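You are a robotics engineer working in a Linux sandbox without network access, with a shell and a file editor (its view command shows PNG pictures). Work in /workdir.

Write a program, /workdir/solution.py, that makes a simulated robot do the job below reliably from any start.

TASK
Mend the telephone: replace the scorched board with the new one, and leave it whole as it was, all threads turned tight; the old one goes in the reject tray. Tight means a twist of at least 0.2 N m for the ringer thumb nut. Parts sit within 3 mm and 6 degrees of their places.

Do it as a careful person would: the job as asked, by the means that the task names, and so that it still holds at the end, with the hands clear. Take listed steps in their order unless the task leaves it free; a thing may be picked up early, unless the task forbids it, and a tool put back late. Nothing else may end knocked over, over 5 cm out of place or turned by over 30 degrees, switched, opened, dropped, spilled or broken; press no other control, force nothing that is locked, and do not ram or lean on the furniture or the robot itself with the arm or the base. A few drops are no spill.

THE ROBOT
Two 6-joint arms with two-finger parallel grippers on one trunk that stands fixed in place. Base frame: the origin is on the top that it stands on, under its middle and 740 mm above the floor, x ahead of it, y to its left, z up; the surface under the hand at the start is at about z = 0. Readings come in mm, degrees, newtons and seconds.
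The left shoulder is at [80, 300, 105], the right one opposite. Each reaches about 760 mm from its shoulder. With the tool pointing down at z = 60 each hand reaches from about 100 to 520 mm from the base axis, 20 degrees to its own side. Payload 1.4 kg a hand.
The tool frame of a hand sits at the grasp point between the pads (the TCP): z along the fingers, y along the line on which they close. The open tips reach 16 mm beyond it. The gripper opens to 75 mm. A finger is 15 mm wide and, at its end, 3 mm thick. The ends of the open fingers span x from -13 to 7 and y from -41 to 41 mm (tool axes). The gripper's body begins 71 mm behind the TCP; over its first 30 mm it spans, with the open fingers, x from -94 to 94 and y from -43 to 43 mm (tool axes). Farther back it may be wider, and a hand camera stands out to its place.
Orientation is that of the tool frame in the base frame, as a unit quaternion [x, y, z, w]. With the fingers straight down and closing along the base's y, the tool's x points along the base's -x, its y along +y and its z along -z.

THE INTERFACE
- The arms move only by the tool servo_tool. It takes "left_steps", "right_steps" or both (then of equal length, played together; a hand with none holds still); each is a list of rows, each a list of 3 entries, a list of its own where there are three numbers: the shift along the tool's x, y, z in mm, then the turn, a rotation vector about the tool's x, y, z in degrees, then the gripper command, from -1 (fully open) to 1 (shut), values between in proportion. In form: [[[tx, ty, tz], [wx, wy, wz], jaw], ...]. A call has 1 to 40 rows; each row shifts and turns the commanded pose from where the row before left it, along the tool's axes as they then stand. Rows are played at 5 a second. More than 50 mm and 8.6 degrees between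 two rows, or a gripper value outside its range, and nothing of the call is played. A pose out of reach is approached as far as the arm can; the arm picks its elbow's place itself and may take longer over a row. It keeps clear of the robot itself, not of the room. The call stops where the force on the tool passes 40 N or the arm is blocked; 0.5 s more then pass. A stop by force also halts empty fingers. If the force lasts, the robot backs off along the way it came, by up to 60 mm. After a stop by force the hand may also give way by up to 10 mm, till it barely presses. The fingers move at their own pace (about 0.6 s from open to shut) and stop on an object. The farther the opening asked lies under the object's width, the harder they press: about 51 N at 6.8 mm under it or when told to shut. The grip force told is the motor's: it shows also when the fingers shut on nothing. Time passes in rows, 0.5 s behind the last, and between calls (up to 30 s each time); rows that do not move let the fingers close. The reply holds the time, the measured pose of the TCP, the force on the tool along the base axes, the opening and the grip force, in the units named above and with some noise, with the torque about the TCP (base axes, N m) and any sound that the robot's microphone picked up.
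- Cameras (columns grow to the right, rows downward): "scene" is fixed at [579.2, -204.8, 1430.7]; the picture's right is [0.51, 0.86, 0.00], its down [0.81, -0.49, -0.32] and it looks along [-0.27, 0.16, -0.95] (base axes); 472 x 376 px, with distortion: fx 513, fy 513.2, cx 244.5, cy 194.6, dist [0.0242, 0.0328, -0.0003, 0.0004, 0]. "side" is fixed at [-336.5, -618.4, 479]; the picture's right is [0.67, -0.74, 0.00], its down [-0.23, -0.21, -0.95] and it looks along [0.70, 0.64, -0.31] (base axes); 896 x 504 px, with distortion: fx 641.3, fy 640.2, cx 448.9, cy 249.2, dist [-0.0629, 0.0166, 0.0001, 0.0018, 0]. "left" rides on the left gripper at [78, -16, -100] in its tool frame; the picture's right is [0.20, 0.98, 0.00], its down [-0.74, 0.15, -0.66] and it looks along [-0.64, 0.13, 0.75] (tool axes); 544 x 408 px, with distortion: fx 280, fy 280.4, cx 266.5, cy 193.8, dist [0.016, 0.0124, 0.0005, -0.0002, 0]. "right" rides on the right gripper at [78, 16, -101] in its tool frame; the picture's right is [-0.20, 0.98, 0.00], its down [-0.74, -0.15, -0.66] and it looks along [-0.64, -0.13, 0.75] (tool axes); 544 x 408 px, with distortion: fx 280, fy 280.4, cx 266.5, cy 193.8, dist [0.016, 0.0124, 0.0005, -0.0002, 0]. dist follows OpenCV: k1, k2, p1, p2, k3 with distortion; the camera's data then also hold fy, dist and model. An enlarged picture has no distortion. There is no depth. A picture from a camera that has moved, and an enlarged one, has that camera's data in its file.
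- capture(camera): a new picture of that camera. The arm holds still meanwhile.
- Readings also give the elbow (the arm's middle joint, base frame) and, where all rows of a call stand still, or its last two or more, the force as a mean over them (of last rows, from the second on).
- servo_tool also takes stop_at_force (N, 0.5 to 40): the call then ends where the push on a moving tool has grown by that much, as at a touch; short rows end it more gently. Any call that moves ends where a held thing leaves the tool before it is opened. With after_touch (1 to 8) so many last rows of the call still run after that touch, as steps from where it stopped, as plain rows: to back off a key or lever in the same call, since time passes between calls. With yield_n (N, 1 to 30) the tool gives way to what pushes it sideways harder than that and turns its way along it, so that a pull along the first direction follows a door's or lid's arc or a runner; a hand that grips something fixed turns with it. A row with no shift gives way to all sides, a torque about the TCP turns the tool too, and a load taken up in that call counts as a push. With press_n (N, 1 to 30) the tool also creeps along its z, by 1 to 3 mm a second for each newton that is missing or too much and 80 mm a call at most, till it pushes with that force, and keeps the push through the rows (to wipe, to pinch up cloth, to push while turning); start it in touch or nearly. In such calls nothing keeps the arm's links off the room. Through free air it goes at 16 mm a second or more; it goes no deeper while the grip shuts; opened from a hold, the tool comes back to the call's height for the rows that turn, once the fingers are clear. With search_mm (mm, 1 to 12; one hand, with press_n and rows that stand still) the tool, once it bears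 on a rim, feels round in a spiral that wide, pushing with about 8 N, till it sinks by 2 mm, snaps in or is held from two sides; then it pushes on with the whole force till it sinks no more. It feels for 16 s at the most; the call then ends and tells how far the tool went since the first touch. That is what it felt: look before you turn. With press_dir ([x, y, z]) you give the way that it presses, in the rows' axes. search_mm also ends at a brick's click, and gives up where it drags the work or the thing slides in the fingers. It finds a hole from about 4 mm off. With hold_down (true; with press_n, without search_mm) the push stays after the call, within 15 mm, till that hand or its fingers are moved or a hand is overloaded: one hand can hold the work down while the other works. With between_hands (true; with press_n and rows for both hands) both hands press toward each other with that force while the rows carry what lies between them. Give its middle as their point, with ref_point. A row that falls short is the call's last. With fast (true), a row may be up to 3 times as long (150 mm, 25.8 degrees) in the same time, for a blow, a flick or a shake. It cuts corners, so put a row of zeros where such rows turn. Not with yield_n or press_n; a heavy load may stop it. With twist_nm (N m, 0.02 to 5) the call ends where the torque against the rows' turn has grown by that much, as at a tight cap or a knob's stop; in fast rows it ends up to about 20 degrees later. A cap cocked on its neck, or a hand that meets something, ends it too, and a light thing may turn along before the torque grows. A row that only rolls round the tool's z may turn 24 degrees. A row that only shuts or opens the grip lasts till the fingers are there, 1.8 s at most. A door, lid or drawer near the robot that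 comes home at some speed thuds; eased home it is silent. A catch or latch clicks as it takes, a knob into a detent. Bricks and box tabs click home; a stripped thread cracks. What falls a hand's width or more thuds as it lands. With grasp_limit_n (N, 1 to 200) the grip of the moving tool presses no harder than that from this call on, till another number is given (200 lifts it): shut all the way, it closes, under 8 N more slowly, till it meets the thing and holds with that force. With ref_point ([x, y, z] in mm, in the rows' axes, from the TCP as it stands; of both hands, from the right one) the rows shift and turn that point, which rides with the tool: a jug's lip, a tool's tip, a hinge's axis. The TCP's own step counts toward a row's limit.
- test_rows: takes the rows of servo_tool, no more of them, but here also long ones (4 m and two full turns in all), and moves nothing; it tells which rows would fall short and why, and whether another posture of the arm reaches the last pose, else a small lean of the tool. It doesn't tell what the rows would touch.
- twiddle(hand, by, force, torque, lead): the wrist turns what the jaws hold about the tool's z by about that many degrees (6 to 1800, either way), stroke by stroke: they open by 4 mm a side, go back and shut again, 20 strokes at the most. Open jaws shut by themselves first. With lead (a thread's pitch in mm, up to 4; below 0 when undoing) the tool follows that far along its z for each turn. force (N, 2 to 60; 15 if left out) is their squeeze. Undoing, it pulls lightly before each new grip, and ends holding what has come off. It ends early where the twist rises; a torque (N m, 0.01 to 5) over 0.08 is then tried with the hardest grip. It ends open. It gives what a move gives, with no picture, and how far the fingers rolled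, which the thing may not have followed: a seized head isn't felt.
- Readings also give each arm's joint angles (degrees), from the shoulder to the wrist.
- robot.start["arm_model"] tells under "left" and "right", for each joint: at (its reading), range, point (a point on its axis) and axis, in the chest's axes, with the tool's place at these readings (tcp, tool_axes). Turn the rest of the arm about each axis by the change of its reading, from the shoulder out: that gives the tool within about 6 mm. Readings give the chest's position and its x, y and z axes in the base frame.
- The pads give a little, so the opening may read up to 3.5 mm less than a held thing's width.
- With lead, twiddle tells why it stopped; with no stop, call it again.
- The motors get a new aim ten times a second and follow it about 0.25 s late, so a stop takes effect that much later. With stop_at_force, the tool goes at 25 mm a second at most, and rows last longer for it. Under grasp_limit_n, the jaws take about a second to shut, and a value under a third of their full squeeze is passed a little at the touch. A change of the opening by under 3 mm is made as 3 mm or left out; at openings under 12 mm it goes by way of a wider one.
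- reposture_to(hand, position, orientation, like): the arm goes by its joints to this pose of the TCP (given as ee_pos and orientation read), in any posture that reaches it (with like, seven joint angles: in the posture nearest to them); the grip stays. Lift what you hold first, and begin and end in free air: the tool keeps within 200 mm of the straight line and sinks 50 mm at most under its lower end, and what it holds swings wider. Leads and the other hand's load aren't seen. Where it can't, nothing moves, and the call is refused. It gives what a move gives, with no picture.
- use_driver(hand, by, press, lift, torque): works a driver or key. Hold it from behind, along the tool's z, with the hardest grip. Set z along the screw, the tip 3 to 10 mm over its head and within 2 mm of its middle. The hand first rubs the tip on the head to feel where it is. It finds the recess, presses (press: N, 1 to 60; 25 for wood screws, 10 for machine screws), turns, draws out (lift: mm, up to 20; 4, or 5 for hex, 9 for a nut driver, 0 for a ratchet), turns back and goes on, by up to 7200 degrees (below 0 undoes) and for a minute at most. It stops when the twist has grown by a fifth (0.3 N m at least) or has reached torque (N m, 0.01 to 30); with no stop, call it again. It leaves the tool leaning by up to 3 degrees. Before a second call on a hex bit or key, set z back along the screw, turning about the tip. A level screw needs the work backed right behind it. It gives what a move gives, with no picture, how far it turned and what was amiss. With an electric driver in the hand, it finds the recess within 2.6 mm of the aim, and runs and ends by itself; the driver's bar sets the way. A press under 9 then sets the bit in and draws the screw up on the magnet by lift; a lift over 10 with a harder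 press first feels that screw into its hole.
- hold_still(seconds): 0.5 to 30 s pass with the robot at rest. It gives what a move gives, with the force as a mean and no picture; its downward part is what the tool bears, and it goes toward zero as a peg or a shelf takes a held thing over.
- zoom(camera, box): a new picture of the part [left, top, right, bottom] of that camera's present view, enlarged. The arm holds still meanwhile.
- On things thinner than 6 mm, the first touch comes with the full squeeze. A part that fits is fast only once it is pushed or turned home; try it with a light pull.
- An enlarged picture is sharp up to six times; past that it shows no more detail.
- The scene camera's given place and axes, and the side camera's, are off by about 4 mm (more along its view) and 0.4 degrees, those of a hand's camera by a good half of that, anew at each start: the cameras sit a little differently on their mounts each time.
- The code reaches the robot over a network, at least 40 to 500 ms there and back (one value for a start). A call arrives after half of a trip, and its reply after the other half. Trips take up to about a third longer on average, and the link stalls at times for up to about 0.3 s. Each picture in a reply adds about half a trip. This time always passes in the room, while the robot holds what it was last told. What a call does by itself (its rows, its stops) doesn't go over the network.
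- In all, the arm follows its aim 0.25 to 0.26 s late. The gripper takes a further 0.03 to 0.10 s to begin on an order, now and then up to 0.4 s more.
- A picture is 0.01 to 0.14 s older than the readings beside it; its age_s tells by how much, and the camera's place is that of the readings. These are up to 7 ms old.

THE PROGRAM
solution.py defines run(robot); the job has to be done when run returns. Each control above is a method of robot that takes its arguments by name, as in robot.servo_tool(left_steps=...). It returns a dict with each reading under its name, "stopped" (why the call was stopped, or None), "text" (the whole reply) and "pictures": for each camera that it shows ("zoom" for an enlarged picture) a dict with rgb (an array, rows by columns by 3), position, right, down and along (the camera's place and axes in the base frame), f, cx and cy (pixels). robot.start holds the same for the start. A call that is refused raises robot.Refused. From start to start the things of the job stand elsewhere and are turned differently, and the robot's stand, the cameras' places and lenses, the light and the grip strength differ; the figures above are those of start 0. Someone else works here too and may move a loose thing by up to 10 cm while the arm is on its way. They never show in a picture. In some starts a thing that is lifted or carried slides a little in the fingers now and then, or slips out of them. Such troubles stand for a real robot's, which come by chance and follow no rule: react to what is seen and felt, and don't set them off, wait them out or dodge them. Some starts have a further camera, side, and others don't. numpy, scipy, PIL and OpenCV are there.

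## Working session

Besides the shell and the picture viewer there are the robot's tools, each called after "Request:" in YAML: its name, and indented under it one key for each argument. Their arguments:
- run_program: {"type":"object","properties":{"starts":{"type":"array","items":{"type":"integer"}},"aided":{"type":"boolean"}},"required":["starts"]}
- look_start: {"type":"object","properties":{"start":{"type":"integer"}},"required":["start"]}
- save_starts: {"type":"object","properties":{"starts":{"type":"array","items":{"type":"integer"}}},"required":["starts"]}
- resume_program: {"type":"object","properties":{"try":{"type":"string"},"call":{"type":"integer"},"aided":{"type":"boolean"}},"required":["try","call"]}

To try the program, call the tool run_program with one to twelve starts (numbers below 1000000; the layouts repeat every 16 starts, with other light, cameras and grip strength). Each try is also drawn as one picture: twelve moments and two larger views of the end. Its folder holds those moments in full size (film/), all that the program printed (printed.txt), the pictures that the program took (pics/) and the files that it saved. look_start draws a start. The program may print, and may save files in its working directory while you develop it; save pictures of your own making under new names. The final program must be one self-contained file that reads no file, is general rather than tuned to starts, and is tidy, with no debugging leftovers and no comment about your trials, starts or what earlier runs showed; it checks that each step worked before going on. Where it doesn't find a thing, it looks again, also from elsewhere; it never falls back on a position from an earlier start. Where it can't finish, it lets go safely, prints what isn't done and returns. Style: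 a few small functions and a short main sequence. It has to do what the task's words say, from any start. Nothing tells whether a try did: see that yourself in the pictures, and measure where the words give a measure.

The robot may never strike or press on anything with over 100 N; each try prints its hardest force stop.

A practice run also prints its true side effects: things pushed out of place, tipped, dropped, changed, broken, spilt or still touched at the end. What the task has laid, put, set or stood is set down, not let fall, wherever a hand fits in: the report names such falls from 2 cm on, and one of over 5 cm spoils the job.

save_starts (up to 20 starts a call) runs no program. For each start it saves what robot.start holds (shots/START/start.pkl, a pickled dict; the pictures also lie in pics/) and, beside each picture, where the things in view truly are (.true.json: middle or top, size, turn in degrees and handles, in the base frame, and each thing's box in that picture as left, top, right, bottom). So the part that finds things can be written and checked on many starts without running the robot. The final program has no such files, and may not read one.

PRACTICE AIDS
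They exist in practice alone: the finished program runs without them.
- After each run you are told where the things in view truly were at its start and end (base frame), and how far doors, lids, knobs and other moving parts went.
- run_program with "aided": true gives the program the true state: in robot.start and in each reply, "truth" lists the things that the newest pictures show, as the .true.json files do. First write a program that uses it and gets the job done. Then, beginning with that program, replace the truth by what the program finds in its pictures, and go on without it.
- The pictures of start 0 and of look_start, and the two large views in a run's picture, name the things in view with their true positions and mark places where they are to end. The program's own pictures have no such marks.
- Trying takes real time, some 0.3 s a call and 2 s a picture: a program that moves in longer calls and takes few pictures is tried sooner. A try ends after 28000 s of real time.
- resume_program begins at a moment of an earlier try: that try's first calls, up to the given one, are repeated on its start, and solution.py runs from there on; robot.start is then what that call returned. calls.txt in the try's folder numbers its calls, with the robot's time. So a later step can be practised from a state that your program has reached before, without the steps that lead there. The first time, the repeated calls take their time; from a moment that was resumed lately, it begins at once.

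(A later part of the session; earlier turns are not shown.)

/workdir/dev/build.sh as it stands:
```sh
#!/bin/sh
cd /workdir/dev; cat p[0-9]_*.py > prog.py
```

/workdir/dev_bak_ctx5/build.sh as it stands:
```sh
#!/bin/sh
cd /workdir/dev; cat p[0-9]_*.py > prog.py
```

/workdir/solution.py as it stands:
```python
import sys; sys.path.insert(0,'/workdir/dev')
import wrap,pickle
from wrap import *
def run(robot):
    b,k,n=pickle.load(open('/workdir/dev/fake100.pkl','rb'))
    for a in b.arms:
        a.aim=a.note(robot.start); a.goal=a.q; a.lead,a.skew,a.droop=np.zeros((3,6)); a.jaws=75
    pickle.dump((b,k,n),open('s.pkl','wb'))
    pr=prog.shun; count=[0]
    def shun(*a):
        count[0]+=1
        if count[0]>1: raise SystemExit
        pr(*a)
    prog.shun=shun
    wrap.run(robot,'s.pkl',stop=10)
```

View /tmp/a.png

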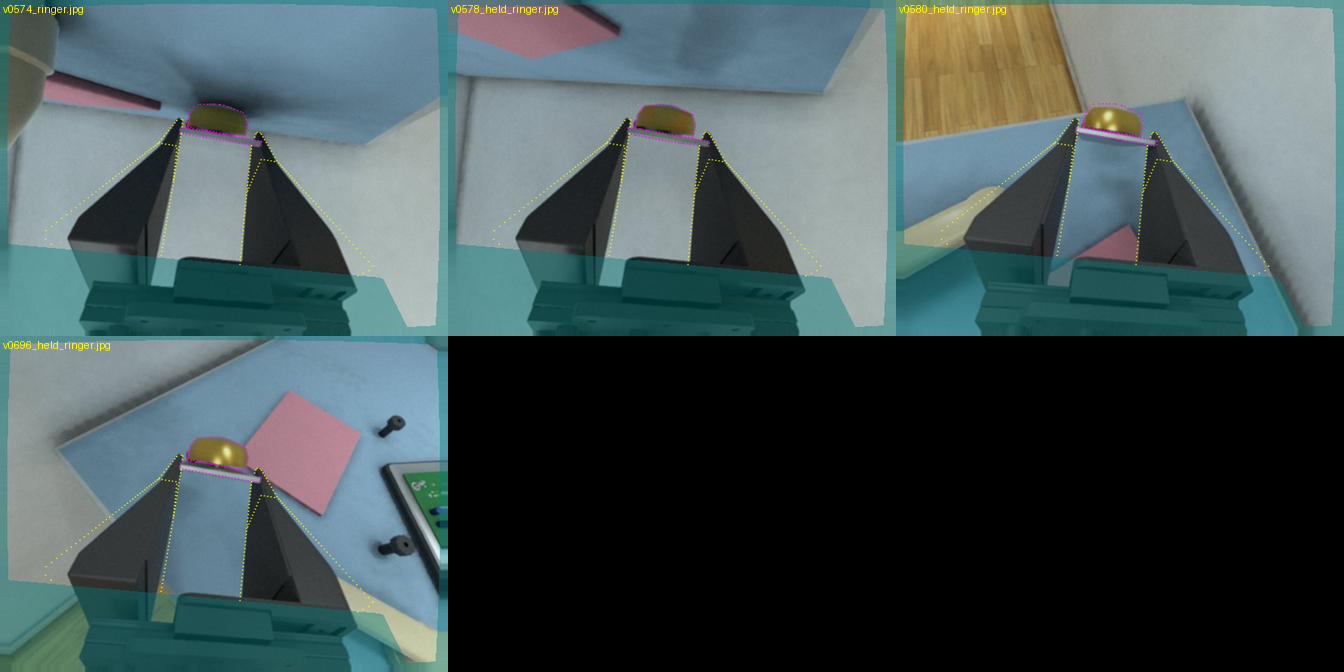

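```bash
cd /workdir/dev && sh build.sh && cp prog.py ../solution.py && wc -l ../solution.py && awk 'length>150' ../solution.py | wc -l && python -c "import ast;ast.parse(open('/workdir/solution.py').read())" && python -m pyflakes ../solution.py; diff ../runs/052_start90/solution.py ../solution.py
```

```text
2081 ../solution.py
0
6a7
> import re
557c558
< WIDEST, HARDEST, ARM_BALLS, FINGER_BALLS = 75, 200, 12, 12
---
> WIDEST, GENTLE, HARDEST, ARM_BALLS, FINGER_BALLS = 75, 8, 200, 12, 12
617,618c618,619
<     def __init__(self, robot, side):
<         self.robot, self.side, self.sign = robot, side, 1 if side == "left" else -1
---
>     def __init__(self, robot, side, sounds):
>         self.robot, self.side, self.sign, self.sounds = robot, side, 1 if side == "left" else -1, sounds
623c624
<         self.last_view, self.likeness, self.heard = None, 0, ""
---
>         self.last_view, self.likeness = None, 0
636a638,643
>     def ask(self, control, **arguments):
>         """Call one of the robot's controls, listening for the housing's catches."""
>         reply = control(**arguments)
>         self.sounds += re.findall("pop|snap", reply["text"].partition("heard:")[2])
>         return reply
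> 
670c677
<             reply = self.robot.servo_tool(**{self.side + "_steps": rows}, **limits)
---
>             reply = self.ask(self.robot.servo_tool, **{self.side + "_steps": rows}, **limits)
672d678
<             self.heard += reply["text"].partition("heard:")[2]
723c729
<         view = View(self.robot.capture(camera=self.side)["pictures"][self.side], M @ self.mount)
---
>         view = View(self.ask(self.robot.capture, camera=self.side)["pictures"][self.side], M @ self.mount)
789c795,796
<         self.robot, self.arms = robot, [Arm(robot, side) for side in ("left", "right")]
---
>         self.robot, self.sounds = robot, []
>         self.arms = [Arm(robot, side, self.sounds) for side in ("left", "right")]
815a823,826
>     def is_latched(self):
>         """Whether the housing's catches hold: they pop as they let go and snap as they take."""
>         return self.sounds[-1:] != ["pop"]
> 
961c972,974
<            "ringer": [(frame((x, 0, 11.5)) @ spin(0, 90), 23, 36) for x in (-22.4, 22.4)],
---
>            "ringer": [(frame((x, 0, 11.5)) @ spin(0, 90), 23, 36) for x in (-22.4, 22.4)]
>            + [(frame((x, 0, 13), turn), 41, 48) for x in (-22.4, 22.4) for turn in (-54, -45, 45, 54)]
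>            + [(frame((x, 0, -0.5)), 44, 51) for x in (-48, 0, 48)],
1002c1015
<     return hand[2, 2] < -0.35 and (put(hand, balls[:, :3])[:, 2] - balls[:, 3]).min() > 4 and tips > (-6 if letting_go else 1)
---
>     return hand[2, 2] < -0.2 and (put(hand, balls[:, :3])[:, 2] - balls[:, 3]).min() > 4 and tips > (-6 if letting_go else 1)
1187c1200
<     ways = [((put(M, middle) - middle)[2] / 2, M) for M in ways_to_stand(name)] + [(lean_of(M) / 4, M) for M in rests(name)[1:-1]]
---
>     ways = [((put(M, middle) - middle)[2] / 2, M) for M in ways_to_stand(name)] + [(lean_of(M) / 4, M) for M in rests(name)[1:]]
1638c1651
< def pick(bench, name, grip, force=HARDEST):
---
> def pick(bench, name, grip):
1642c1655
<         shut_on(grip.arm, name, grip.width, force)
---
>         shut_on(grip.arm, name, grip.width)
1750c1763
<         if up < (6 if name in ("housing", "handset") else 4) or name == "housing" and "snap" in arm.heard:
---
>         if up < (6 if name in ("housing", "handset") else 4) or name == "housing" and bench.is_latched():
1782a1796,1806
> def press_home(bench, arm):
>     """Press down with the thing in the hand till the housing's catches take."""
>     for force in (8, 14, 20, 26, 32):
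>         if not bench.is_latched():
>             arm.press(force)
>     arm.press(arm.push + 3)
>     arm.press(arm.push / 2)
>     if not bench.is_latched():
>         raise Trouble("the housing doesn't snap home")
> 
> 
1784c1808
<     """Seat the housing and press it down till it is heard to snap; after that it can't be lifted off again."""
---
>     """Seat the housing and press it home; after that it can't be lifted off again."""
1788d1811
<     arm.heard = ""
1790,1796c1813
<     for force in (8, 14, 20, 26, 32):
<         if "snap" not in arm.heard:
<             arm.press(force)
<     arm.press(arm.push + 3)
<     arm.press(arm.push / 2)
<     if "snap" not in arm.heard:
<         raise Trouble(f"the {name} doesn't snap home")
---
>     press_home(bench, arm)
1824a1842,1843
>             if not bench.is_latched():
>                 press_home(bench, arm)
1950c1969
<     """Lift the housing off its catches. If a knock has undone them, a hard grip would snap them home again, and for good."""
---
>     """Lift the housing off its catches. If a knock or the grip itself has undone them, a hard grip would snap them home again."""
1952c1971,1975
<     pick(bench, name, grip, 8 if any("pop" in one.heard for one in bench.arms) else HARDEST)
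---
>     reach_for(bench, name, grip)
>     for _ in range(2):
>         shut_on(arm, name, grip.width, HARDEST if bench.is_latched() else GENTLE)
>     take(bench, name, grip, look(bench, arm, name))
>     lift(bench, arm)
1954c1977
<     if "snap" in arm.heard:
---
>     if bench.is_latched():
python3.13: No module named pyflakes
```

```bash
cd /workdir && cat > /tmp/und.py <<'E'
import symtable, builtins, ast, re
src=open('/workdir/solution.py').read()
t=symtable.symtable(src,'s','exec')
top={s.get_name() for s in t.get_symbols() if s.is_assigned() or s.is_imported() or s.is_namespace()}
used=set()
def walk(x):
    for s in x.get_symbols():
        if s.is_global() and s.is_referenced():
            used.add(s.get_name())
            if s.get_name() not in top and not hasattr(builtins,s.get_name()): print('undefined',x.get_name(),s.get_name())
    for c in x.get_children(): walk(c)
walk(t)
print('unused top', [n for n in top if len(re.findall(r'\b'+n+r'\b',src))<2])
print('heard' , [l for l in src.splitlines() if '.heard' in l])
E
python /tmp/und.py; sed -n 1790,1860p solution.py; sed -n 1960,2081p solution.py
```

```text
unused top []
heard []
    if not move.grip:
        raise Trouble(f"the {name} is out of reach")
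    pick(bench, name, move.grip)
    return move


def press_home(bench, arm):
    """Press down with the thing in the hand till the housing's catches take."""
    for force in (8, 14, 20, 26, 32):
        if not bench.is_latched():
            arm.press(force)
    arm.press(arm.push + 3)
    arm.press(arm.push / 2)
    if not bench.is_latched():
        raise Trouble("the housing doesn't snap home")


def snap_on(bench, name):
    """Seat the housing and press it home; after that it can't be lifted off again."""
    if name in bench.seated:
        return
    arm = fetch(bench, name).grip.arm
    lower_onto_base(bench, arm)
    press_home(bench, arm)
    release(bench, arm, SEATS[name][2])
    bench.shift("base", bench.poses[name])
    bench.seated.add(name)
    withdraw(bench, arm, name)


def hold_in_place(bench, name):
    """Grip a part that lies a little off its seat, and raise it just enough to be shifted. Gives the arm."""
    grip, offset = choose_grip(bench, name, *goals_of(bench, name)).grip, inv(bench.poses["base"]) @ bench.poses[name]
    reach_for(bench, name, grip)
    shut_on(grip.arm, name, grip.width)
    take(bench, name, grip, bench.poses[name])
    M = look(bench, grip.arm, "base", just_seen=True) @ offset
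    grip.arm.in_hand = inv(grip.arm.pose()) @ M
    grip.arm.settle(raised(grip.arm.pose(), 4), 0.8)
    return grip.arm


def put_back(bench, name):
    """Seat a part and check it. No pins guide the handset, so it is centred by eye, and again in a new grip if need be."""
    for play in (1.3, 1.6, 1.9, 2.2) if name == "handset" else (3, 3, 3, 3):
        if name == "handset" and name in bench.seated and max(misfit(name, bench.poses[name], bench.seat(name))) < 6:
            arm, above = hold_in_place(bench, name), 0
        else:
            arm = fetch(bench, name).grip.arm
            above = lower_onto_base(bench, arm)
        if name == "handset":
            line_up(bench, arm, raised(frame(SEATS[name]), above + 1.5), 0.5)
            if not bench.is_latched():
                press_home(bench, arm)
        release(bench, arm, SEATS[name][2])
        bench.seated.add(name)
        withdraw(bench, arm, name)
        sideways, turn, up = inspect(bench, arm, name)
        if sideways < play and turn < 4 and up < 3:
            bench.poses[name] = level(bench.poses[name], SEATS[name][2])
            return
    raise Trouble(f"the {name} is off its seat")


# ---------------------------------------------------------------- the nuts

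def nut_height(bench, arm, name):
    """Look at the telephone and at a nut on its stud. Gives how far the nut is above its seat."""
    view = arm.view()
    nut = look(bench, arm, name, view)
    M = fit(view, SHAPES[name], nut, spread((0.4, 0.4, 2), 0.3), around(bench, arm, [name]), reaches=(6, 3, 3))[0]
            return withdraw(bench, arm, name)
        stopped_before = went is not None
        regrip(bench, name, sweep, sweep.high)
    raise Trouble(f"the {name} doesn't go tight on its seat")


# ---------------------------------------------------------------- the job

def pull_off(bench, name, grip):
    """Lift the housing off its catches. If a knock or the grip itself has undone them, a hard grip would snap them home again."""
    arm = grip.arm
    reach_for(bench, name, grip)
    for _ in range(2):
        shut_on(arm, name, grip.width, HARDEST if bench.is_latched() else GENTLE)
    take(bench, name, grip, look(bench, arm, name))
    lift(bench, arm)
    arm.open_to(0)
    if bench.is_latched():
        touch_down(arm, bench.seat(name))
        release(bench, arm, SEATS[name][2])
        bench.seated.add(name)
        raise Trouble(f"the {name} doesn't come off")


def put_aside(bench, name):
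    grip = way_aside(bench, name).grip
    if name in NUTS and name in bench.seated:
        unscrew(bench, name, grip)
    if name == "housing" and not bench.holder(name) and not has_moved(bench.poses[name], bench.seat(name), 10, 10):
        pull_off(bench, name, grip)
    pick(bench, name, grip)
    goal = way_aside(bench, name).goal
    carry(bench, grip.arm, goal)
    set_down(bench, grip.arm, goal)


def bring_near(bench, name):
    plan_places(bench, name)
    if name in bench.places:
        put_aside(bench, name)


def reject(bench, name):
    _, grip, goal = fetch(bench, name)
    offset = inv(bench.poses["tray"]) @ goal
    look_past_load(bench, grip.arm, "tray", goal)
    carry(bench, grip.arm, bench.poses["tray"] @ offset)
    set_down(bench, grip.arm, bench.poses["tray"] @ offset)


STEPS = [(bring_near, "new board"), *((put_aside, name) for name in TAKEN_OFF[:-1]), (reject, "scorched board"), (put_back, "new board"),
         (put_back, "ringer"), (screw_on, NUTS[0]), (screw_on, NUTS[1]), (put_back, "keypad"), (snap_on, "housing"), (put_back, "handset")]


def back_off(bench, arm):
    """Stop pushing, let go of anything but a load, and rise clear."""
    arm.relax()
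    if arm.held and arm.opening < arm.grip.width - 8:
        come_down(bench, arm.held, arm.load())
        bench.strays.add(arm.held)
        arm.held = None
    if not arm.held and arm.jaws == 0:
        arm.open_to(min(arm.opening + 14, WIDEST))
    rising = arm.posture(raised(arm.pose(), np.arange(10, min(200 - arm.pose()[2, 3], 65), 10)))
    arm.mark, rising = None, rising[np.cumprod(leeway(rising) > 1) > 0]
    if len(rising):
        arm.follow(rising, 10)


def attempt(bench, step, name):
    """Do a step; after trouble get clear, find what has gone astray, and do it again."""
    for tries in range(9):
        try:
            for arm in bench.arms if tries else ():
                back_off(bench, arm)
            for stray in sorted(bench.strays):
                find_again(bench, stray)
                bench.strays.remove(stray)
            return step(bench, name)
        except Exception as trouble:
            bench.strays |= {trouble.name} if isinstance(trouble, Lost) else {name} & bench.askew
            print(f"{name}: {trouble}")
            if tries % 3 == 2 and name in bench.places:
                shun(bench, name, bench.places[name])
    raise Trouble(f"gave up on the {name}")


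def let_go(bench, name):
    """Stand the thing in the hand on the table or, failing that, lower it onto whatever is under it."""
    try:
        attempt(bench, put_aside, name)
    except Trouble:
        arm = bench.holder(name)
        if arm:
            come_down(bench, name, arm.load())
            touch_down(arm, grounded(name, arm.load(), bench.poses[name][2, 3]))
            release(bench, arm, bench.poses[name][2, 3])


def leave(bench):
    """Empty the hands and take them away."""
    for arm in bench.arms:
        try:
            if arm.held:
                let_go(bench, arm.held)
            back_off(bench, arm)
            go_home(bench, arm)
        except Exception as trouble:
            print(f"the {arm.side} hand isn't clear: {trouble}")


def run(robot):
    bench, left_to_do = Bench(robot), list(STEPS)
    try:
        survey(bench)
        for step, name in STEPS:
            attempt(bench, step, name)
            left_to_do.pop(0)
    except Exception as trouble:
        print(f"{trouble}; not done:", ", ".join(f"{step.__name__.replace('_', ' ')} ({name})" for step, name in left_to_do))
    if bench.headroom is not None:
        leave(bench)
```

Request:
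run_program:
  starts: [102,103,104,105,106,107,108,109,110,111]

```text
start 102: the program ran to its end; ended at 2628 s after 1229 calls; force stops 0; side effects: none; picture: runs/060_start102/film.png
truly, at the start (base frame, mm): telephone base middle [315.0, -154.0, 16.0], turned -40.0 degrees; new board middle [254.0, 299.0, 20.0], turned -87.0 degrees; telephone keypad middle [282.0, -192.0, 41.0], turned -40.0 degrees; telephone handset middle [348.0, -114.0, 95.0], turned -40.0 degrees; telephone housing middle [315.0, -154.0, 62.0], turned -40.0 degrees; reject tray top [345.0, -450.0, 4.0], turned -90.0 degrees; antistatic pad middle [254.0, 299.0, 4.0], turned -90.0 degrees; reject tray middle [345.0, -450.0, 16.0], turned -90.0 degrees; leaflet middle [618.0, -45.0, 133.0], turned -86.0 degrees; closure cover middle [365.0, -705.0, 22.0], turned 0.0 degrees
truly, at the end (base frame, mm): telephone base middle [314.0, -153.0, 16.0], turned -40.0 degrees; new board middle [317.0, -150.0, 30.0], turned -40.0 degrees; telephone keypad middle [281.0, -191.0, 41.0], turned -40.0 degrees; telephone handset middle [347.0, -112.0, 95.0], turned -40.0 degrees; telephone housing middle [314.0, -153.0, 62.0], turned -40.0 degrees; scorched board middle [345.0, -450.0, 16.0], turned -90.0 degrees; reject tray top [345.0, -450.0, 4.0], turned -90.0 degrees; antistatic pad middle [254.0, 299.0, 4.0], turned -90.0 degrees; reject tray middle [345.0, -450.0, 16.0], turned -90.0 degrees
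handset: the way is out of reach

start 103: the program ran to its end; ended at 1946 s after 972 calls; force stops 0; side effects: none; picture: runs/060_start103/film.png
truly, at the start (base frame, mm): telephone base middle [126.0, 576.0, 16.0], turned -33.0 degrees; new board middle [57.0, 805.0, 20.0], turned -73.0 degrees; telephone keypad middle [98.0, 534.0, 41.0], turned -33.0 degrees; telephone handset middle [155.0, 619.0, 95.0], turned -33.0 degrees; telephone housing middle [126.0, 576.0, 62.0], turned -33.0 degrees; reject tray top [245.0, 150.0, 4.0], turned -90.0 degrees; tray thumb nut middle [385.0, -240.0, 8.0], turned 90.0 degrees; cover thumb nut middle [321.0, -240.0, 8.0], turned 90.0 degrees; leaflet middle [529.0, -440.0, 133.0], turned -90.0 degrees; reject tray middle [245.0, 150.0, 16.0], turned -90.0 degrees; closure cover middle [265.0, -105.0, 22.0], turned 0.0 degrees; leaflet middle [414.0, 505.0, 133.0], turned -89.0 degrees; cover thumb nut middle [135.0, -240.0, 8.0], turned 90.0 degrees; desiccant cartridge middle [395.0, -655.0, 23.0], turned 90.0 degrees; earth link middle [320.0, -655.0, 20.0], turned -90.0 degrees; splice tray middle [185.0, -655.0, 5.0], turned 1.0 degrees
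truly, at the end (base frame, mm): telephone base middle [129.0, 574.0, 16.0], turned -32.0 degrees; new board middle [132.0, 577.0, 30.0], turned -33.0 degrees; telephone keypad middle [103.0, 530.0, 41.0], turned -33.0 degrees; telephone handset middle [157.0, 617.0, 95.0], turned 148.0 degrees; telephone housing middle [129.0, 574.0, 62.0], turned -33.0 degrees; scorched board middle [248.0, 148.0, 16.0], turned -90.0 degrees; reject tray top [245.0, 150.0, 4.0], turned -90.0 degrees; cover thumb nut middle [135.0, -240.0, 8.0], turned 90.0 degrees; cover thumb nut middle [321.0, -240.0, 8.0], turned 90.0 degrees; reject tray middle [245.0, 150.0, 16.0], turned -90.0 degrees; tray thumb nut middle [385.0, -240.0, 8.0], turned 90.0 degrees; closure cover middle [265.0, -105.0, 22.0], turned 0.0 degrees; leaflet middle [414.0, 505.0, 133.0], turned -89.0 degrees; leaflet middle [529.0, -440.0, 133.0], turned -90.0 degrees; splice tray middle [185.0, -655.0, 5.0], turned 1.0 degrees; earth link middle [320.0, -655.0, 20.0], turned -90.0 degrees
housing: the base is not to be seen

start 104: the program ran to its end; ended at 1932 s after 1025 calls; force stops 0; side effects: none; picture: runs/060_start104/film.png
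truly, at the start (base frame, mm): telephone base middle [276.0, 91.0, 16.0], turned -60.0 degrees; new board middle [283.0, 481.0, 20.0], turned -82.0 degrees; telephone keypad middle [233.0, 66.0, 41.0], turned -60.0 degrees; telephone handset middle [321.0, 117.0, 95.0], turned -60.0 degrees; telephone housing middle [276.0, 91.0, 62.0], turned -60.0 degrees; scorched board middle [280.0, 94.0, 30.0], turned -60.0 degrees; reject tray top [295.0, -200.0, 4.0], turned -90.0 degrees; reject tray middle [295.0, -200.0, 16.0], turned -90.0 degrees; leaflet middle [571.0, 194.0, 133.0], turned -94.0 degrees; closure cover middle [315.0, -455.0, 22.0], turned 0.0 degrees; antistatic pad middle [283.0, 481.0, 4.0], turned -85.0 degrees; cover thumb nut middle [371.0, -590.0, 8.0], turned 90.0 degrees; tray thumb nut middle [435.0, -590.0, 8.0], turned 90.0 degrees; cover thumb nut middle [309.0, -590.0, 8.0], turned 90.0 degrees; cover thumb nut middle [247.0, -590.0, 8.0], turned 90.0 degrees; cover thumb nut middle [185.0, -590.0, 8.0], turned 90.0 degrees
truly, at the end (base frame, mm): telephone base middle [276.0, 90.0, 16.0], turned -60.0 degrees; new board middle [280.0, 93.0, 30.0], turned -59.0 degrees; telephone keypad middle [233.0, 65.0, 41.0], turned -60.0 degrees; telephone handset middle [319.0, 117.0, 95.0], turned -60.0 degrees; telephone housing middle [276.0, 90.0, 62.0], turned -60.0 degrees; scorched board middle [296.0, -200.0, 16.0], turned -90.0 degrees; reject tray top [295.0, -200.0, 4.0], turned -90.0 degrees; reject tray middle [295.0, -200.0, 16.0], turned -90.0 degrees; closure cover middle [315.0, -455.0, 22.0], turned 0.0 degrees; antistatic pad middle [283.0, 481.0, 4.0], turned -85.0 degrees; cover thumb nut middle [247.0, -590.0, 8.0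], turned 90.0 degrees; cover thumb nut middle [185.0, -590.0, 8.0], turned 90.0 degrees; cover thumb nut middle [309.0, -590.0, 8.0], turned 90.0 degrees; leaflet middle [571.0, 194.0, 133.0], turned -94.0 degrees; cover thumb nut middle [371.0, -590.0, 8.0], turned 90.0 degrees; tray thumb nut middle [435.0, -590.0, 8.0], turned 90.0 degrees
housing: the housing doesn't snap home

start 105: the program ran to its end; ended at 1953 s after 1044 calls; force stops 0; side effects: none; picture: runs/060_start105/film.png
truly, at the start (base frame, mm): telephone base middle [320.0, 93.0, 16.0], turned -43.0 degrees; new board middle [283.0, 334.0, 20.0], turned -72.0 degrees; telephone keypad middle [286.0, 56.0, 41.0], turned -43.0 degrees; telephone handset middle [356.0, 131.0, 95.0], turned -43.0 degrees; telephone housing middle [320.0, 93.0, 62.0], turned -43.0 degrees; scorched board middle [324.0, 97.0, 30.0], turned -43.0 degrees; reject tray top [345.0, -350.0, 4.0], turned -90.0 degrees; reject tray middle [345.0, -350.0, 16.0], turned -90.0 degrees; antistatic pad middle [283.0, 334.0, 4.0], turned -75.0 degrees; closure cover middle [365.0, -605.0, 22.0], turned 0.0 degrees; leaflet middle [590.0, 4.0, 133.0], turned -92.0 degrees
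truly, at the end (base frame, mm): telephone base middle [319.0, 95.0, 16.0], turned -42.0 degrees; new board middle [323.0, 97.0, 30.0], turned -42.0 degrees; telephone keypad middle [286.0, 58.0, 41.0], turned -42.0 degrees; telephone handset middle [354.0, 134.0, 95.0], turned -42.0 degrees; telephone housing middle [319.0, 95.0, 62.0], turned -42.0 degrees; scorched board middle [345.0, -350.0, 16.0], turned -90.0 degrees; reject tray top [345.0, -350.0, 4.0], turned -90.0 degrees; antistatic pad middle [283.0, 334.0, 4.0], turned -75.0 degrees; reject tray middle [345.0, -350.0, 16.0], turned -90.0 degrees; closure cover middle [365.0, -605.0, 22.0], turned 0.0 degrees

start 106: the program ran to its end; ended at 2068 s after 1101 calls; force stops 0; side effects: none; picture: runs/060_start106/film.png
truly, at the start (base frame, mm): telephone base middle [327.0, -112.0, 16.0], turned -82.0 degrees; new board middle [264.0, 233.0, 20.0], turned -79.0 degrees; telephone keypad middle [278.0, -119.0, 41.0], turned -82.0 degrees; telephone handset middle [379.0, -105.0, 95.0], turned -82.0 degrees; telephone housing middle [327.0, -112.0, 62.0], turned -82.0 degrees; scorched board middle [332.0, -111.0, 30.0], turned -82.0 degrees; reject tray top [345.0, -450.0, 4.0], turned -90.0 degrees; antistatic pad middle [264.0, 233.0, 4.0], turned -82.0 degrees; reject tray middle [345.0, -450.0, 16.0], turned -90.0 degrees; leaflet middle [583.0, -16.0, 133.0], turned -88.0 degrees; closure cover middle [365.0, -705.0, 22.0], turned 0.0 degrees
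truly, at the end (base frame, mm): telephone base middle [325.0, -113.0, 16.0], turned -82.0 degrees; new board middle [330.0, -113.0, 30.0], turned -82.0 degrees; bell ringer middle [387.0, -105.0, 31.0], turned -82.0 degrees; telephone keypad middle [149.0, -139.0, 21.0], turned -72.0 degrees; telephone handset middle [389.0, 112.0, 24.0], turned -119.0 degrees; ringer thumb nut middle [380.0, -53.0, 40.0], turned 131.0 degrees; ringer thumb nut middle [394.0, -156.0, 40.0], turned -56.0 degrees; telephone housing middle [181.0, 69.0, 50.0], turned -100.0 degrees; scorched board middle [345.0, -450.0, 16.0], turned -90.0 degrees; reject tray top [345.0, -450.0, 4.0], turned -90.0 degrees; antistatic pad middle [264.0, 233.0, 4.0], turned -82.0 degrees; reject tray middle [345.0, -450.0, 16.0], turned -90.0 degrees
right nut: the right nut doesn't go tight on its seat
right nut: the right nut doesn't go tight on its seat
right nut: the right nut doesn't go tight on its seat
right nut: the right nut doesn't go tight on its seat
right nut: the right nut doesn't go tight on its seat
right nut: the right nut doesn't go tight on its seat
right nut: the right nut doesn't go tight on its seat
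right nut: the right nut doesn't go tight on its seat
right nut: the right nut doesn't go tight on its seat
gave up on the right nut; not done: screw on (right nut), put back (keypad), snap on (housing), put back (handset)

start 107: the program ran to its end; ended at 2445 s after 1069 calls; force stops 0; side effects: none; picture: runs/060_start107/film.png
truly, at the start (base frame, mm): telephone base middle [312.0, 204.0, 16.0], turned -76.0 degrees; new board middle [422.0, 503.0, 20.0], turned -93.0 degrees; telephone keypad middle [264.0, 192.0, 41.0], turned -76.0 degrees; telephone handset middle [363.0, 217.0, 95.0], turned -76.0 degrees; telephone housing middle [312.0, 204.0, 62.0], turned -76.0 degrees; scorched board middle [317.0, 205.0, 30.0], turned -76.0 degrees; reject tray top [345.0, -250.0, 4.0], turned -90.0 degrees; reject tray middle [345.0, -250.0, 16.0], turned -90.0 degrees; leaflet middle [592.0, 164.0, 133.0], turned -85.0 degrees; antistatic pad middle [421.0, 503.0, 4.0], turned -96.0 degrees; closure cover middle [365.0, -505.0, 22.0], turned 0.0 degrees; cover thumb nut middle [421.0, -640.0, 8.0], turned 90.0 degrees; cover thumb nut middle [359.0, -640.0, 8.0], turned 90.0 degrees; tray thumb nut middle [485.0, -640.0, 8.0], turned 90.0 degrees; cover thumb nut middle [297.0, -640.0, 8.0], turned 90.0 degrees; cover thumb nut middle [235.0, -640.0, 8.0], turned 90.0 degrees
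truly, at the end (base frame, mm): telephone base middle [311.0, 205.0, 16.0], turned -76.0 degrees; new board middle [315.0, 206.0, 30.0], turned -76.0 degrees; telephone keypad middle [263.0, 193.0, 41.0], turned -76.0 degrees; telephone handset middle [361.0, 218.0, 95.0], turned -76.0 degrees; telephone housing middle [311.0, 205.0, 62.0], turned -76.0 degrees; scorched board middle [352.0, -251.0, 16.0], turned -90.0 degrees; reject tray top [345.0, -250.0, 4.0], turned -90.0 degrees; reject tray middle [345.0, -250.0, 16.0], turned -90.0 degrees; closure cover middle [365.0, -505.0, 22.0], turned 0.0 degrees; antistatic pad middle [422.0, 503.0, 4.0], turned -96.0 degrees; cover thumb nut middle [235.0, -640.0, 8.0], turned 90.0 degrees; leaflet middle [592.0, 164.0, 133.0], turned -85.0 degrees; cover thumb nut middle [297.0, -640.0, 8.0], turned 90.0 degrees; cover thumb nut middle [359.0, -640.0, 8.0], turned 90.0 degrees
scorched board: the left arm was stopped: stopped in row 5 (left hand): the held thing left the tool; the commanded pose is now the measured one

start 108: the program ran to its end; ended at 2186 s after 920 calls; force stops 1, the hardest at 40 N; side effects: none; picture: runs/060_start108/film.png
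truly, at the start (base frame, mm): telephone base middle [289.0, -208.0, 16.0], turned -74.0 degrees; new board middle [181.0, 125.0, 20.0], turned -71.0 degrees; telephone keypad middle [241.0, -222.0, 41.0], turned -74.0 degrees; telephone handset middle [339.0, -194.0, 95.0], turned -74.0 degrees; telephone housing middle [289.0, -208.0, 62.0], turned -74.0 degrees; reject tray top [345.0, -450.0, 4.0], turned -90.0 degrees; reject tray middle [345.0, -450.0, 16.0], turned -90.0 degrees; antistatic pad middle [181.0, 125.0, 4.0], turned -74.0 degrees; leaflet middle [582.0, 33.0, 133.0], turned -102.0 degrees; closure cover middle [365.0, -705.0, 22.0], turned 0.0 degrees
truly, at the end (base frame, mm): telephone base middle [288.0, -209.0, 16.0], turned -75.0 degrees; new board middle [294.0, -207.0, 30.0], turned -75.0 degrees; telephone keypad middle [239.0, -223.0, 41.0], turned -75.0 degrees; telephone handset middle [339.0, -196.0, 95.0], turned -76.0 degrees; telephone housing middle [288.0, -209.0, 62.0], turned -75.0 degrees; scorched board middle [344.0, -451.0, 16.0], turned -90.0 degrees; reject tray top [345.0, -450.0, 4.0], turned -90.0 degrees; antistatic pad middle [181.0, 125.0, 4.0], turned -74.0 degrees; reject tray middle [345.0, -450.0, 16.0], turned -90.0 degrees
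new board: the right arm was stopped: stopped in row 5 (right hand): the force on the tool passed its limit at 40 N (the readings are from after the stop); the commanded pose is now the measured one

start 109: the program ran to its end; ended at 2158 s after 1211 calls; force stops 0; side effects: none; picture: runs/060_start109/film.png
truly, at the start (base frame, mm): telephone base middle [350.0, 4.0, 16.0], turned -141.0 degrees; new board middle [378.0, 294.0, 20.0], turned -97.0 degrees; telephone keypad middle [318.0, 43.0, 41.0], turned -141.0 degrees; telephone handset middle [383.0, -36.0, 95.0], turned -141.0 degrees; telephone housing middle [350.0, 4.0, 62.0], turned -141.0 degrees; reject tray top [345.0, -450.0, 4.0], turned -90.0 degrees; antistatic pad middle [378.0, 294.0, 4.0], turned -100.0 degrees; reject tray middle [345.0, -450.0, 16.0], turned -90.0 degrees; leaflet middle [623.0, -125.0, 133.0], turned -94.0 degrees; closure cover middle [365.0, -705.0, 22.0], turned 0.0 degrees
truly, at the end (base frame, mm): telephone base middle [350.0, 5.0, 16.0], turned -140.0 degrees; new board middle [353.0, 2.0, 30.0], turned -140.0 degrees; bell ringer middle [390.0, -42.0, 31.0], turned -139.0 degrees; telephone keypad middle [317.0, 43.0, 41.0], turned -140.0 degrees; telephone handset middle [382.0, -35.0, 95.0], turned -139.0 degrees; ringer thumb nut middle [430.0, -10.0, 40.0], turned -78.0 degrees; ringer thumb nut middle [351.0, -77.0, 40.0], turned -34.0 degrees; telephone housing middle [350.0, 5.0, 62.0], turned -140.0 degrees; scorched board middle [340.0, -450.0, 16.0], turned -102.0 degrees; reject tray top [345.0, -450.0, 4.0], turned -90.0 degrees; antistatic pad middle [378.0, 294.0, 4.0], turned -100.0 degrees; reject tray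 middle [345.0, -450.0, 16.0], turned -90.0 degrees; leaflet middle [623.0, -125.0, 133.0], turned -94.0 degrees
ringer: the ringer has been moved

start 110: the program ran to its end; ended at 3389 s after 1839 calls; force stops 0; side effects: none; picture: runs/060_start110/film.png
truly, at the start (base frame, mm): telephone base middle [326.0, -52.0, 16.0], turned -115.0 degrees; new board middle [248.0, 221.0, 20.0], turned -85.0 degrees; telephone keypad middle [281.0, -31.0, 41.0], turned -115.0 degrees; telephone handset middle [374.0, -73.0, 95.0], turned -115.0 degrees; telephone housing middle [326.0, -52.0, 62.0], turned -115.0 degrees; scorched board middle [331.0, -54.0, 30.0], turned -115.0 degrees; reject tray top [295.0, -400.0, 4.0], turned -90.0 degrees; reject tray middle [295.0, -400.0, 16.0], turned -90.0 degrees; antistatic pad middle [248.0, 221.0, 4.0], turned -88.0 degrees; leaflet middle [576.0, -8.0, 133.0], turned -90.0 degrees; closure cover middle [315.0, -655.0, 22.0], turned 0.0 degrees
truly, at the end (base frame, mm): telephone base middle [327.0, -54.0, 16.0], turned -114.0 degrees; new board middle [331.0, -57.0, 30.0], turned -114.0 degrees; telephone keypad middle [281.0, -33.0, 41.0], turned -114.0 degrees; telephone handset middle [373.0, -76.0, 95.0], turned -114.0 degrees; telephone housing middle [327.0, -54.0, 62.0], turned -114.0 degrees; scorched board middle [292.0, -402.0, 16.0], turned -90.0 degrees; reject tray top [295.0, -400.0, 4.0], turned -90.0 degrees; antistatic pad middle [248.0, 221.0, 4.0], turned -88.0 degrees; reject tray middle [295.0, -400.0, 16.0], turned -90.0 degrees; closure cover middle [315.0, -655.0, 22.0], turned 0.0 degrees
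new board: the new board doesn't go onto its seat
new board: the new board doesn't go onto its seat
new board: the new board doesn't go onto its seat

start 111: the program ran to its end; ended at 183 s after 61 calls; force stops 0; side effects: none; picture: runs/060_start111/film.png
truly, at the start (base frame, mm): telephone base middle [187.0, 91.0, 16.0], turned -98.0 degrees; new board middle [219.0, 440.0, 20.0], turned -95.0 degrees; telephone keypad middle [137.0, 97.0, 41.0], turned -98.0 degrees; telephone handset middle [239.0, 84.0, 95.0], turned -98.0 degrees; telephone housing middle [187.0, 91.0, 62.0], turned -98.0 degrees; scorched board middle [192.0, 90.0, 30.0], turned -98.0 degrees; reject tray top [345.0, -150.0, 4.0], turned -90.0 degrees; leaflet middle [554.0, 292.0, 133.0], turned -104.0 degrees; closure cover middle [365.0, -405.0, 22.0], turned 0.0 degrees; reject tray middle [345.0, -150.0, 16.0], turned -90.0 degrees; antistatic pad middle [219.0, 439.0, 4.0], turned -98.0 degrees; cover thumb nut middle [421.0, -540.0, 8.0], turned 90.0 degrees; cover thumb nut middle [359.0, -540.0, 8.0], turned 90.0 degrees; tray thumb nut middle [485.0, -540.0, 8.0], turned 90.0 degrees; cover thumb nut middle [297.0, -540.0, 8.0], turned 90.0 degrees; cover thumb nut middle [235.0, -540.0, 8.0], turned 90.0 degrees
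truly, at the end (base frame, mm): telephone base middle [187.0, 91.0, 16.0], turned -98.0 degrees; new board middle [219.0, 440.0, 20.0], turned -95.0 degrees; telephone keypad middle [137.0, 97.0, 41.0], turned -98.0 degrees; telephone handset middle [81.0, 545.0, 24.0], turned 49.0 degrees; telephone housing middle [187.0, 91.0, 62.0], turned -98.0 degrees; scorched board middle [192.0, 90.0, 30.0], turned -98.0 degrees; reject tray top [345.0, -150.0, 4.0], turned -90.0 degrees; antistatic pad middle [219.0, 439.0, 4.0], turned -98.0 degrees; closure cover middle [365.0, -405.0, 22.0], turned 0.0 degrees; reject tray middle [345.0, -150.0, 16.0], turned -90.0 degrees; cover thumb nut middle [235.0, -540.0, 8.0], turned 90.0 degrees; cover thumb nut middle [297.0, -540.0, 8.0], turned 90.0 degrees; cover thumb nut middle [359.0, -540.0, 8.0], turned 90.0 degrees; leaflet middle [554.0, 292.0, 133.0], turned -104.0 degrees; cover thumb nut middle [421.0, -540.0, 8.0], turned 90.0 degrees; tray thumb nut middle [485.0, -540.0, 8.0], turned 90.0 degrees
housing: there is no room on the table
housing: there is no room on the table
housing: there is no room on the table
housing: there is no room on the table
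housing: there is no room on the table
housing: there is no room on the table
housing: there is no room on the table
housing: there is no room on the table
housing: there is no room on the table
gave up on the housing; not done: put aside (housing), put aside (keypad), put aside (left nut), put aside (right nut), put aside (ringer), reject (scorched board), put back (new board), put back (ringer), screw on (left nut), screw on (right nut), put back (keypad), snap on (housing), put back (handset)
```

```bash
cd /workdir; ls -la --time-style=full-iso runs/060_start1*/printed.txt | awk '{print $7,$9}'; nproc; uptime; grep -n "twiddle" runs/060_start106/calls.txt | head -60 | cut -c1-260
```

```text
03:58:34.251238827 runs/060_start102/printed.txt
03:01:58.194885661 runs/060_start103/printed.txt
03:41:41.074986167 runs/060_start104/printed.txt
02:56:17.989430226 runs/060_start105/printed.txt
03:51:22.615010695 runs/060_start106/printed.txt
03:24:09.682941821 runs/060_start107/printed.txt
03:23:27.054940023 runs/060_start108/printed.txt
03:23:24.978939935 runs/060_start109/printed.txt
03:45:04.498994747 runs/060_start110/printed.txt
03:02:56.482888120 runs/060_start111/printed.txt
2
 04:22:03 up 21:38,  0 users,  load average: 0.48, 0.23, 0.25
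```

View /workdir/runs/060_start111/film.png

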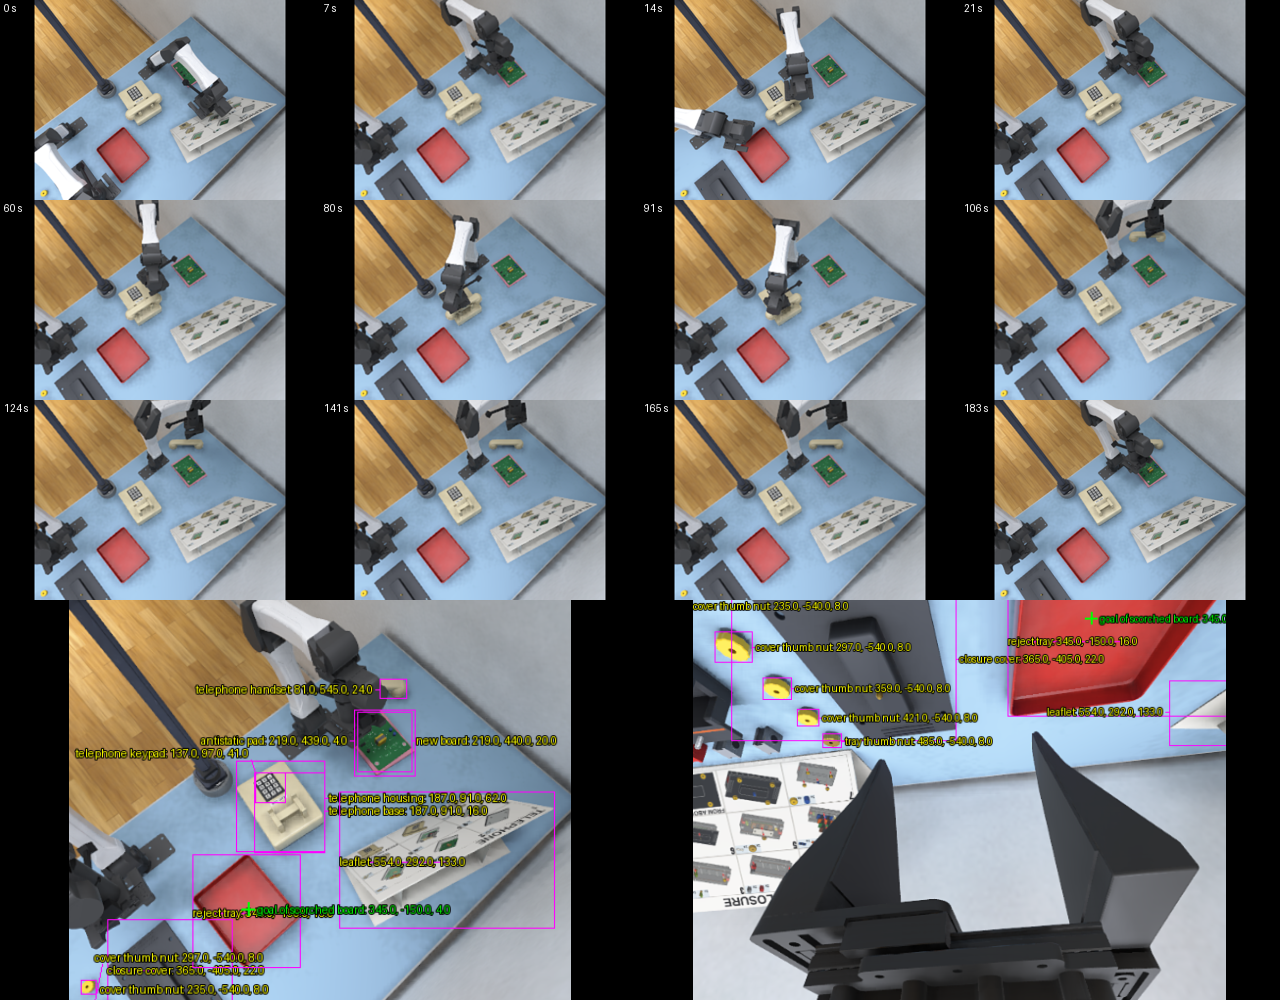

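```bash
cd /workdir; sed -n 1853,1966p solution.py; grep -n "^def \|^class " solution.py | sed -n '70,140p' | tr '\n' ' '
```

```text
# ---------------------------------------------------------------- the nuts

def nut_height(bench, arm, name):
    """Look at the telephone and at a nut on its stud. Gives how far the nut is above its seat."""
    view = arm.view()
    nut = look(bench, arm, name, view)
    M = fit(view, SHAPES[name], nut, spread((0.4, 0.4, 2), 0.3), around(bench, arm, [name]), reaches=(6, 3, 3))[0]
    bench.poses[name] = raised(bench.poses[name], M[2, 3] - nut[2, 3])
    return bench.poses[name][2, 3] - SEATS[name][2]


def round_nut(bench, name, sweep, last):
    """The postures that take the hand round a nut to this heading in the telephone's frame."""
    middle = (sweep.low + sweep.high) / 2
    now = (yaw_of(inv(bench.poses[name]) @ sweep.arm.pose()) - middle) % 360 - 180 + middle
    path = sweep.arm.posture(bench.poses[name] @ spin(2, np.linspace(now, last, 20)) @ hand_at(NUT_HEAD, 0, sweep.tilt))
    if leeway(path).min() < 0:
        raise Trouble(f"the way round the {name} is out of reach")
    return path


def stroke(bench, name, sweep, last, **limits):
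    """Turn the gripped nut, pressing on it so that the telephone stays put. Gives how far it went if the twist stopped it, else None."""
    arm, path, before = sweep.arm, round_nut(bench, name, sweep, last), sweep.arm.pose()
    arm.press(10)
    stopped = arm.play(paced(np.vstack([arm.goal, path]), 35), False, **limits)
    arm.relax()
    if stopped and "torque" not in stopped:
        raise Trouble(f"the turning of the {name} was stopped: {stopped}")
    return norm(change(before, arm.pose())[3:]) if stopped else None


def regrip(bench, name, sweep, heading):
    """Let go of a nut, go round it and grip it at this heading."""
    arm = sweep.arm
    arm.open_to(NUT_WIDE)
    arm.mark = None
    look(bench, arm, name)
    arm.follow(round_nut(bench, name, sweep, heading))
    nut_height(bench, arm, name)
    arm.settle(bench.poses[name] @ hand_at(NUT_HEAD, heading, sweep.tilt), 1.3)
    shut_on(arm, name, NUT_WIDTH)


def take_hold(bench, name, grip, heading):
    grip.arm.grip = grip
    reach_for(bench, name, grip._replace(hand=hand_at(NUT_HEAD, heading, grip.tilt)))
    shut_on(grip.arm, name, grip.width)


def unscrew(bench, name, grip):
    """Turn a nut till it comes off, and lift it."""
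    arm, sweep = grip.arm, choose_sweep(bench, name, grip.arm, grip.tilt)
    take_hold(bench, name, grip, sweep.low)
    for done in np.arange(1, 80) * (sweep.high - sweep.low) / 360:
        stroke(bench, name, sweep, sweep.high)
        if done > 12:
            break
        if bench.poses[name][2, 3] - SEATS[name][2] > 5 or done > 6.4:
            gripped = arm.pose()
            arm.glide(raised(gripped, 9), 4, False)
            if arm.pose()[2, 3] - gripped[2, 3] > 6:
                take(bench, name, grip, arm.pose() @ inv(gripped) @ bench.poses[name])
                return lift(bench, arm)
            arm.glide(gripped, 4, False)
        regrip(bench, name, sweep, sweep.low)
    raise Trouble(f"the {name} doesn't come off")


def start_nut(bench, arm, yaw):
    """Lower the nut in the hand over its stud: it is on where it sinks below the height at which its rim rests on the stud."""
    name = arm.held
    seat = frame(SEATS[name], yaw)
    approach(bench, arm, raised(seat, 14))
    base, rim = line_up(bench, arm, raised(seat, 12)), None
    for shift in [np.array([3.8, 0, 0]), *hops(1.6, 19)]:
        M = base @ seat @ frame(shift)
        arm.settle(raised(M, 12) @ inv(arm.in_hand), 0.6)
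        height = touch_down(arm, raised(M, 7))
        if height < (rim or -9) - 1.6:
            return
        rim = max(rim or -9, height)
        arm.glide(raised(M, 12) @ inv(arm.in_hand), 8)
    raise Trouble(f"the {name} doesn't find its stud")


def screw_on(bench, name):
    """Start a nut on its stud, or take hold of it if it is there, and turn it till a new grip moves it no farther."""
    if name in bench.seated:
        grip = min(usable(bench, name, STEEP), key=lambda way: way[0])[1]
        arm, sweep = grip.arm, choose_sweep(bench, name, grip.arm, grip.tilt)
        take_hold(bench, name, grip, sweep.high)
    else:
        grip = fetch(bench, name).grip
        arm, sweep = grip.arm, choose_sweep(bench, name, grip.arm, grip.tilt)
        start_nut(bench, arm, sweep.high - yaw_of(inv(arm.in_hand)) - 180)
        arm.held, bench.poses[name] = None, raised(bench.seat(name), 6)
        bench.seated.add(name)
    stopped_before = False
    for _ in range(int(10 * 360 / (sweep.high - sweep.low))):
        went = stroke(bench, name, sweep, sweep.low, twist_nm=0.3)
        if stopped_before and went is not None and went < 30:
            arm.open_to(grip.wide)
            if nut_height(bench, arm, name) > 1.5:
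                break
            bench.poses[name] = bench.seat(name)
            return withdraw(bench, arm, name)
        stopped_before = went is not None
        regrip(bench, name, sweep, sweep.high)
    raise Trouble(f"the {name} doesn't go tight on its seat")


# ---------------------------------------------------------------- the job
937:def survey(bench): 984:def hand_at(point, heading, tilt): 988:def grips(bench, name, steepest): 996:def odd_grips(bench, name, M): 1005:def drawn_back(grip, distance): 1010:def off_table(grip, M): 1018:def squeeze_room(bench, name, grip): 1028:def hover(arm, name, M, hand): 1041:def effort(bench, name, grip, poses, among=(), snug=False): 1062:def choose_sweep(bench, name, arm, tilt): 1078:def with_turning(bench, name, ways): 1087:def usable(bench, name, steepest): 1103:def alike(name, M): 1108:def goals_of(bench, name): 1115:def choose_grip(bench, name, goals, among=(), steepest=STEEP): 1126:def under(layer, name, poses): 1131:def free_room(bench, name, poses): 1141:def ways_to_stand(name): 1149:def crampedness(bench, name, spots): 1156:def rate_spots(bench, name, spots, attitude, bringers): 1182:def spot_for(bench, name, attitude, bringers, whim): 1197:def choose_spot(bench, name, whim): 1208:def headroom_left(bench, name, move): 1218:def needs_regrip(bench, name): 1226:def draft(bench, names, whim): 1245:def plan_places(bench, first): 1256:def shun(bench, name, M): 1261:def way_aside(bench, name): 1275:def find_way(bench, arm, goal, margin=25): 1309:def go_home(bench, arm): 1314:def travel(bench, arm, goal): 1322:def viewpoints(bench, arm, name, near, far): 1339:def around(bench, arm, but): 1345:def recognise(view, shape, expected, cov, others): 1364:def look(bench, arm, name, view=None, just_seen=False): 1397:def see_held(bench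, arm, view): 1416:def look_with_load(bench, arm, name, just_seen=False): 1422:def sight(bench, arm, q, name): 1429:def find_vantage(bench, arm, name, near): 1442:def look_past_load(bench, arm, name, goal): 1448:def look_round(bench, arm, name, count, near=200, far=330): 1459:def train(bench, arm, name): 1475:def check_way_round(bench, arm, name): 1484:def come_down(bench, name, M): 1490:def gather(bench, arm, name, shape): 1504:def ways_to_lie(name, yaw): 1510:def peaks(scores, points, apart, count): 1520:def is_borne(shape, M, things): 1526:def identify(bench, shape, ways, evidence, near): 1555:def as_before(name, M, last): 1562:def guess_from_above(bench, name, pile, centre, radius): 1575:def find_again(bench, name): 1598:def reach_for(bench, name, grip): 1628:def shut_on(arm, name, width, force=HARDEST): 1635:def take(bench, name, grip, M): 1644:def lift(bench, arm): 1651:def pick(bench, name, grip): 1661:def carry(bench, arm, goal): 1665:def touch_down(arm, M): 1675:def release(bench, arm, floor): 1683:def withdraw(bench, arm, name): 1689:def clutter(bench, arm, view, goal): 1698:def set_down(bench, arm, goal): 1720:def approach(bench, arm, offset): 1727:def line_up(bench, arm, offset, mm=0.9): 1737:def misfit(name, M, seat): 1743:def hops(step, count): 1749:def lower_onto_base(bench, arm): 1770:def inspect(bench, arm, name): 1784:def fetch(bench, name): 1796:def press_home(bench, arm): 
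```

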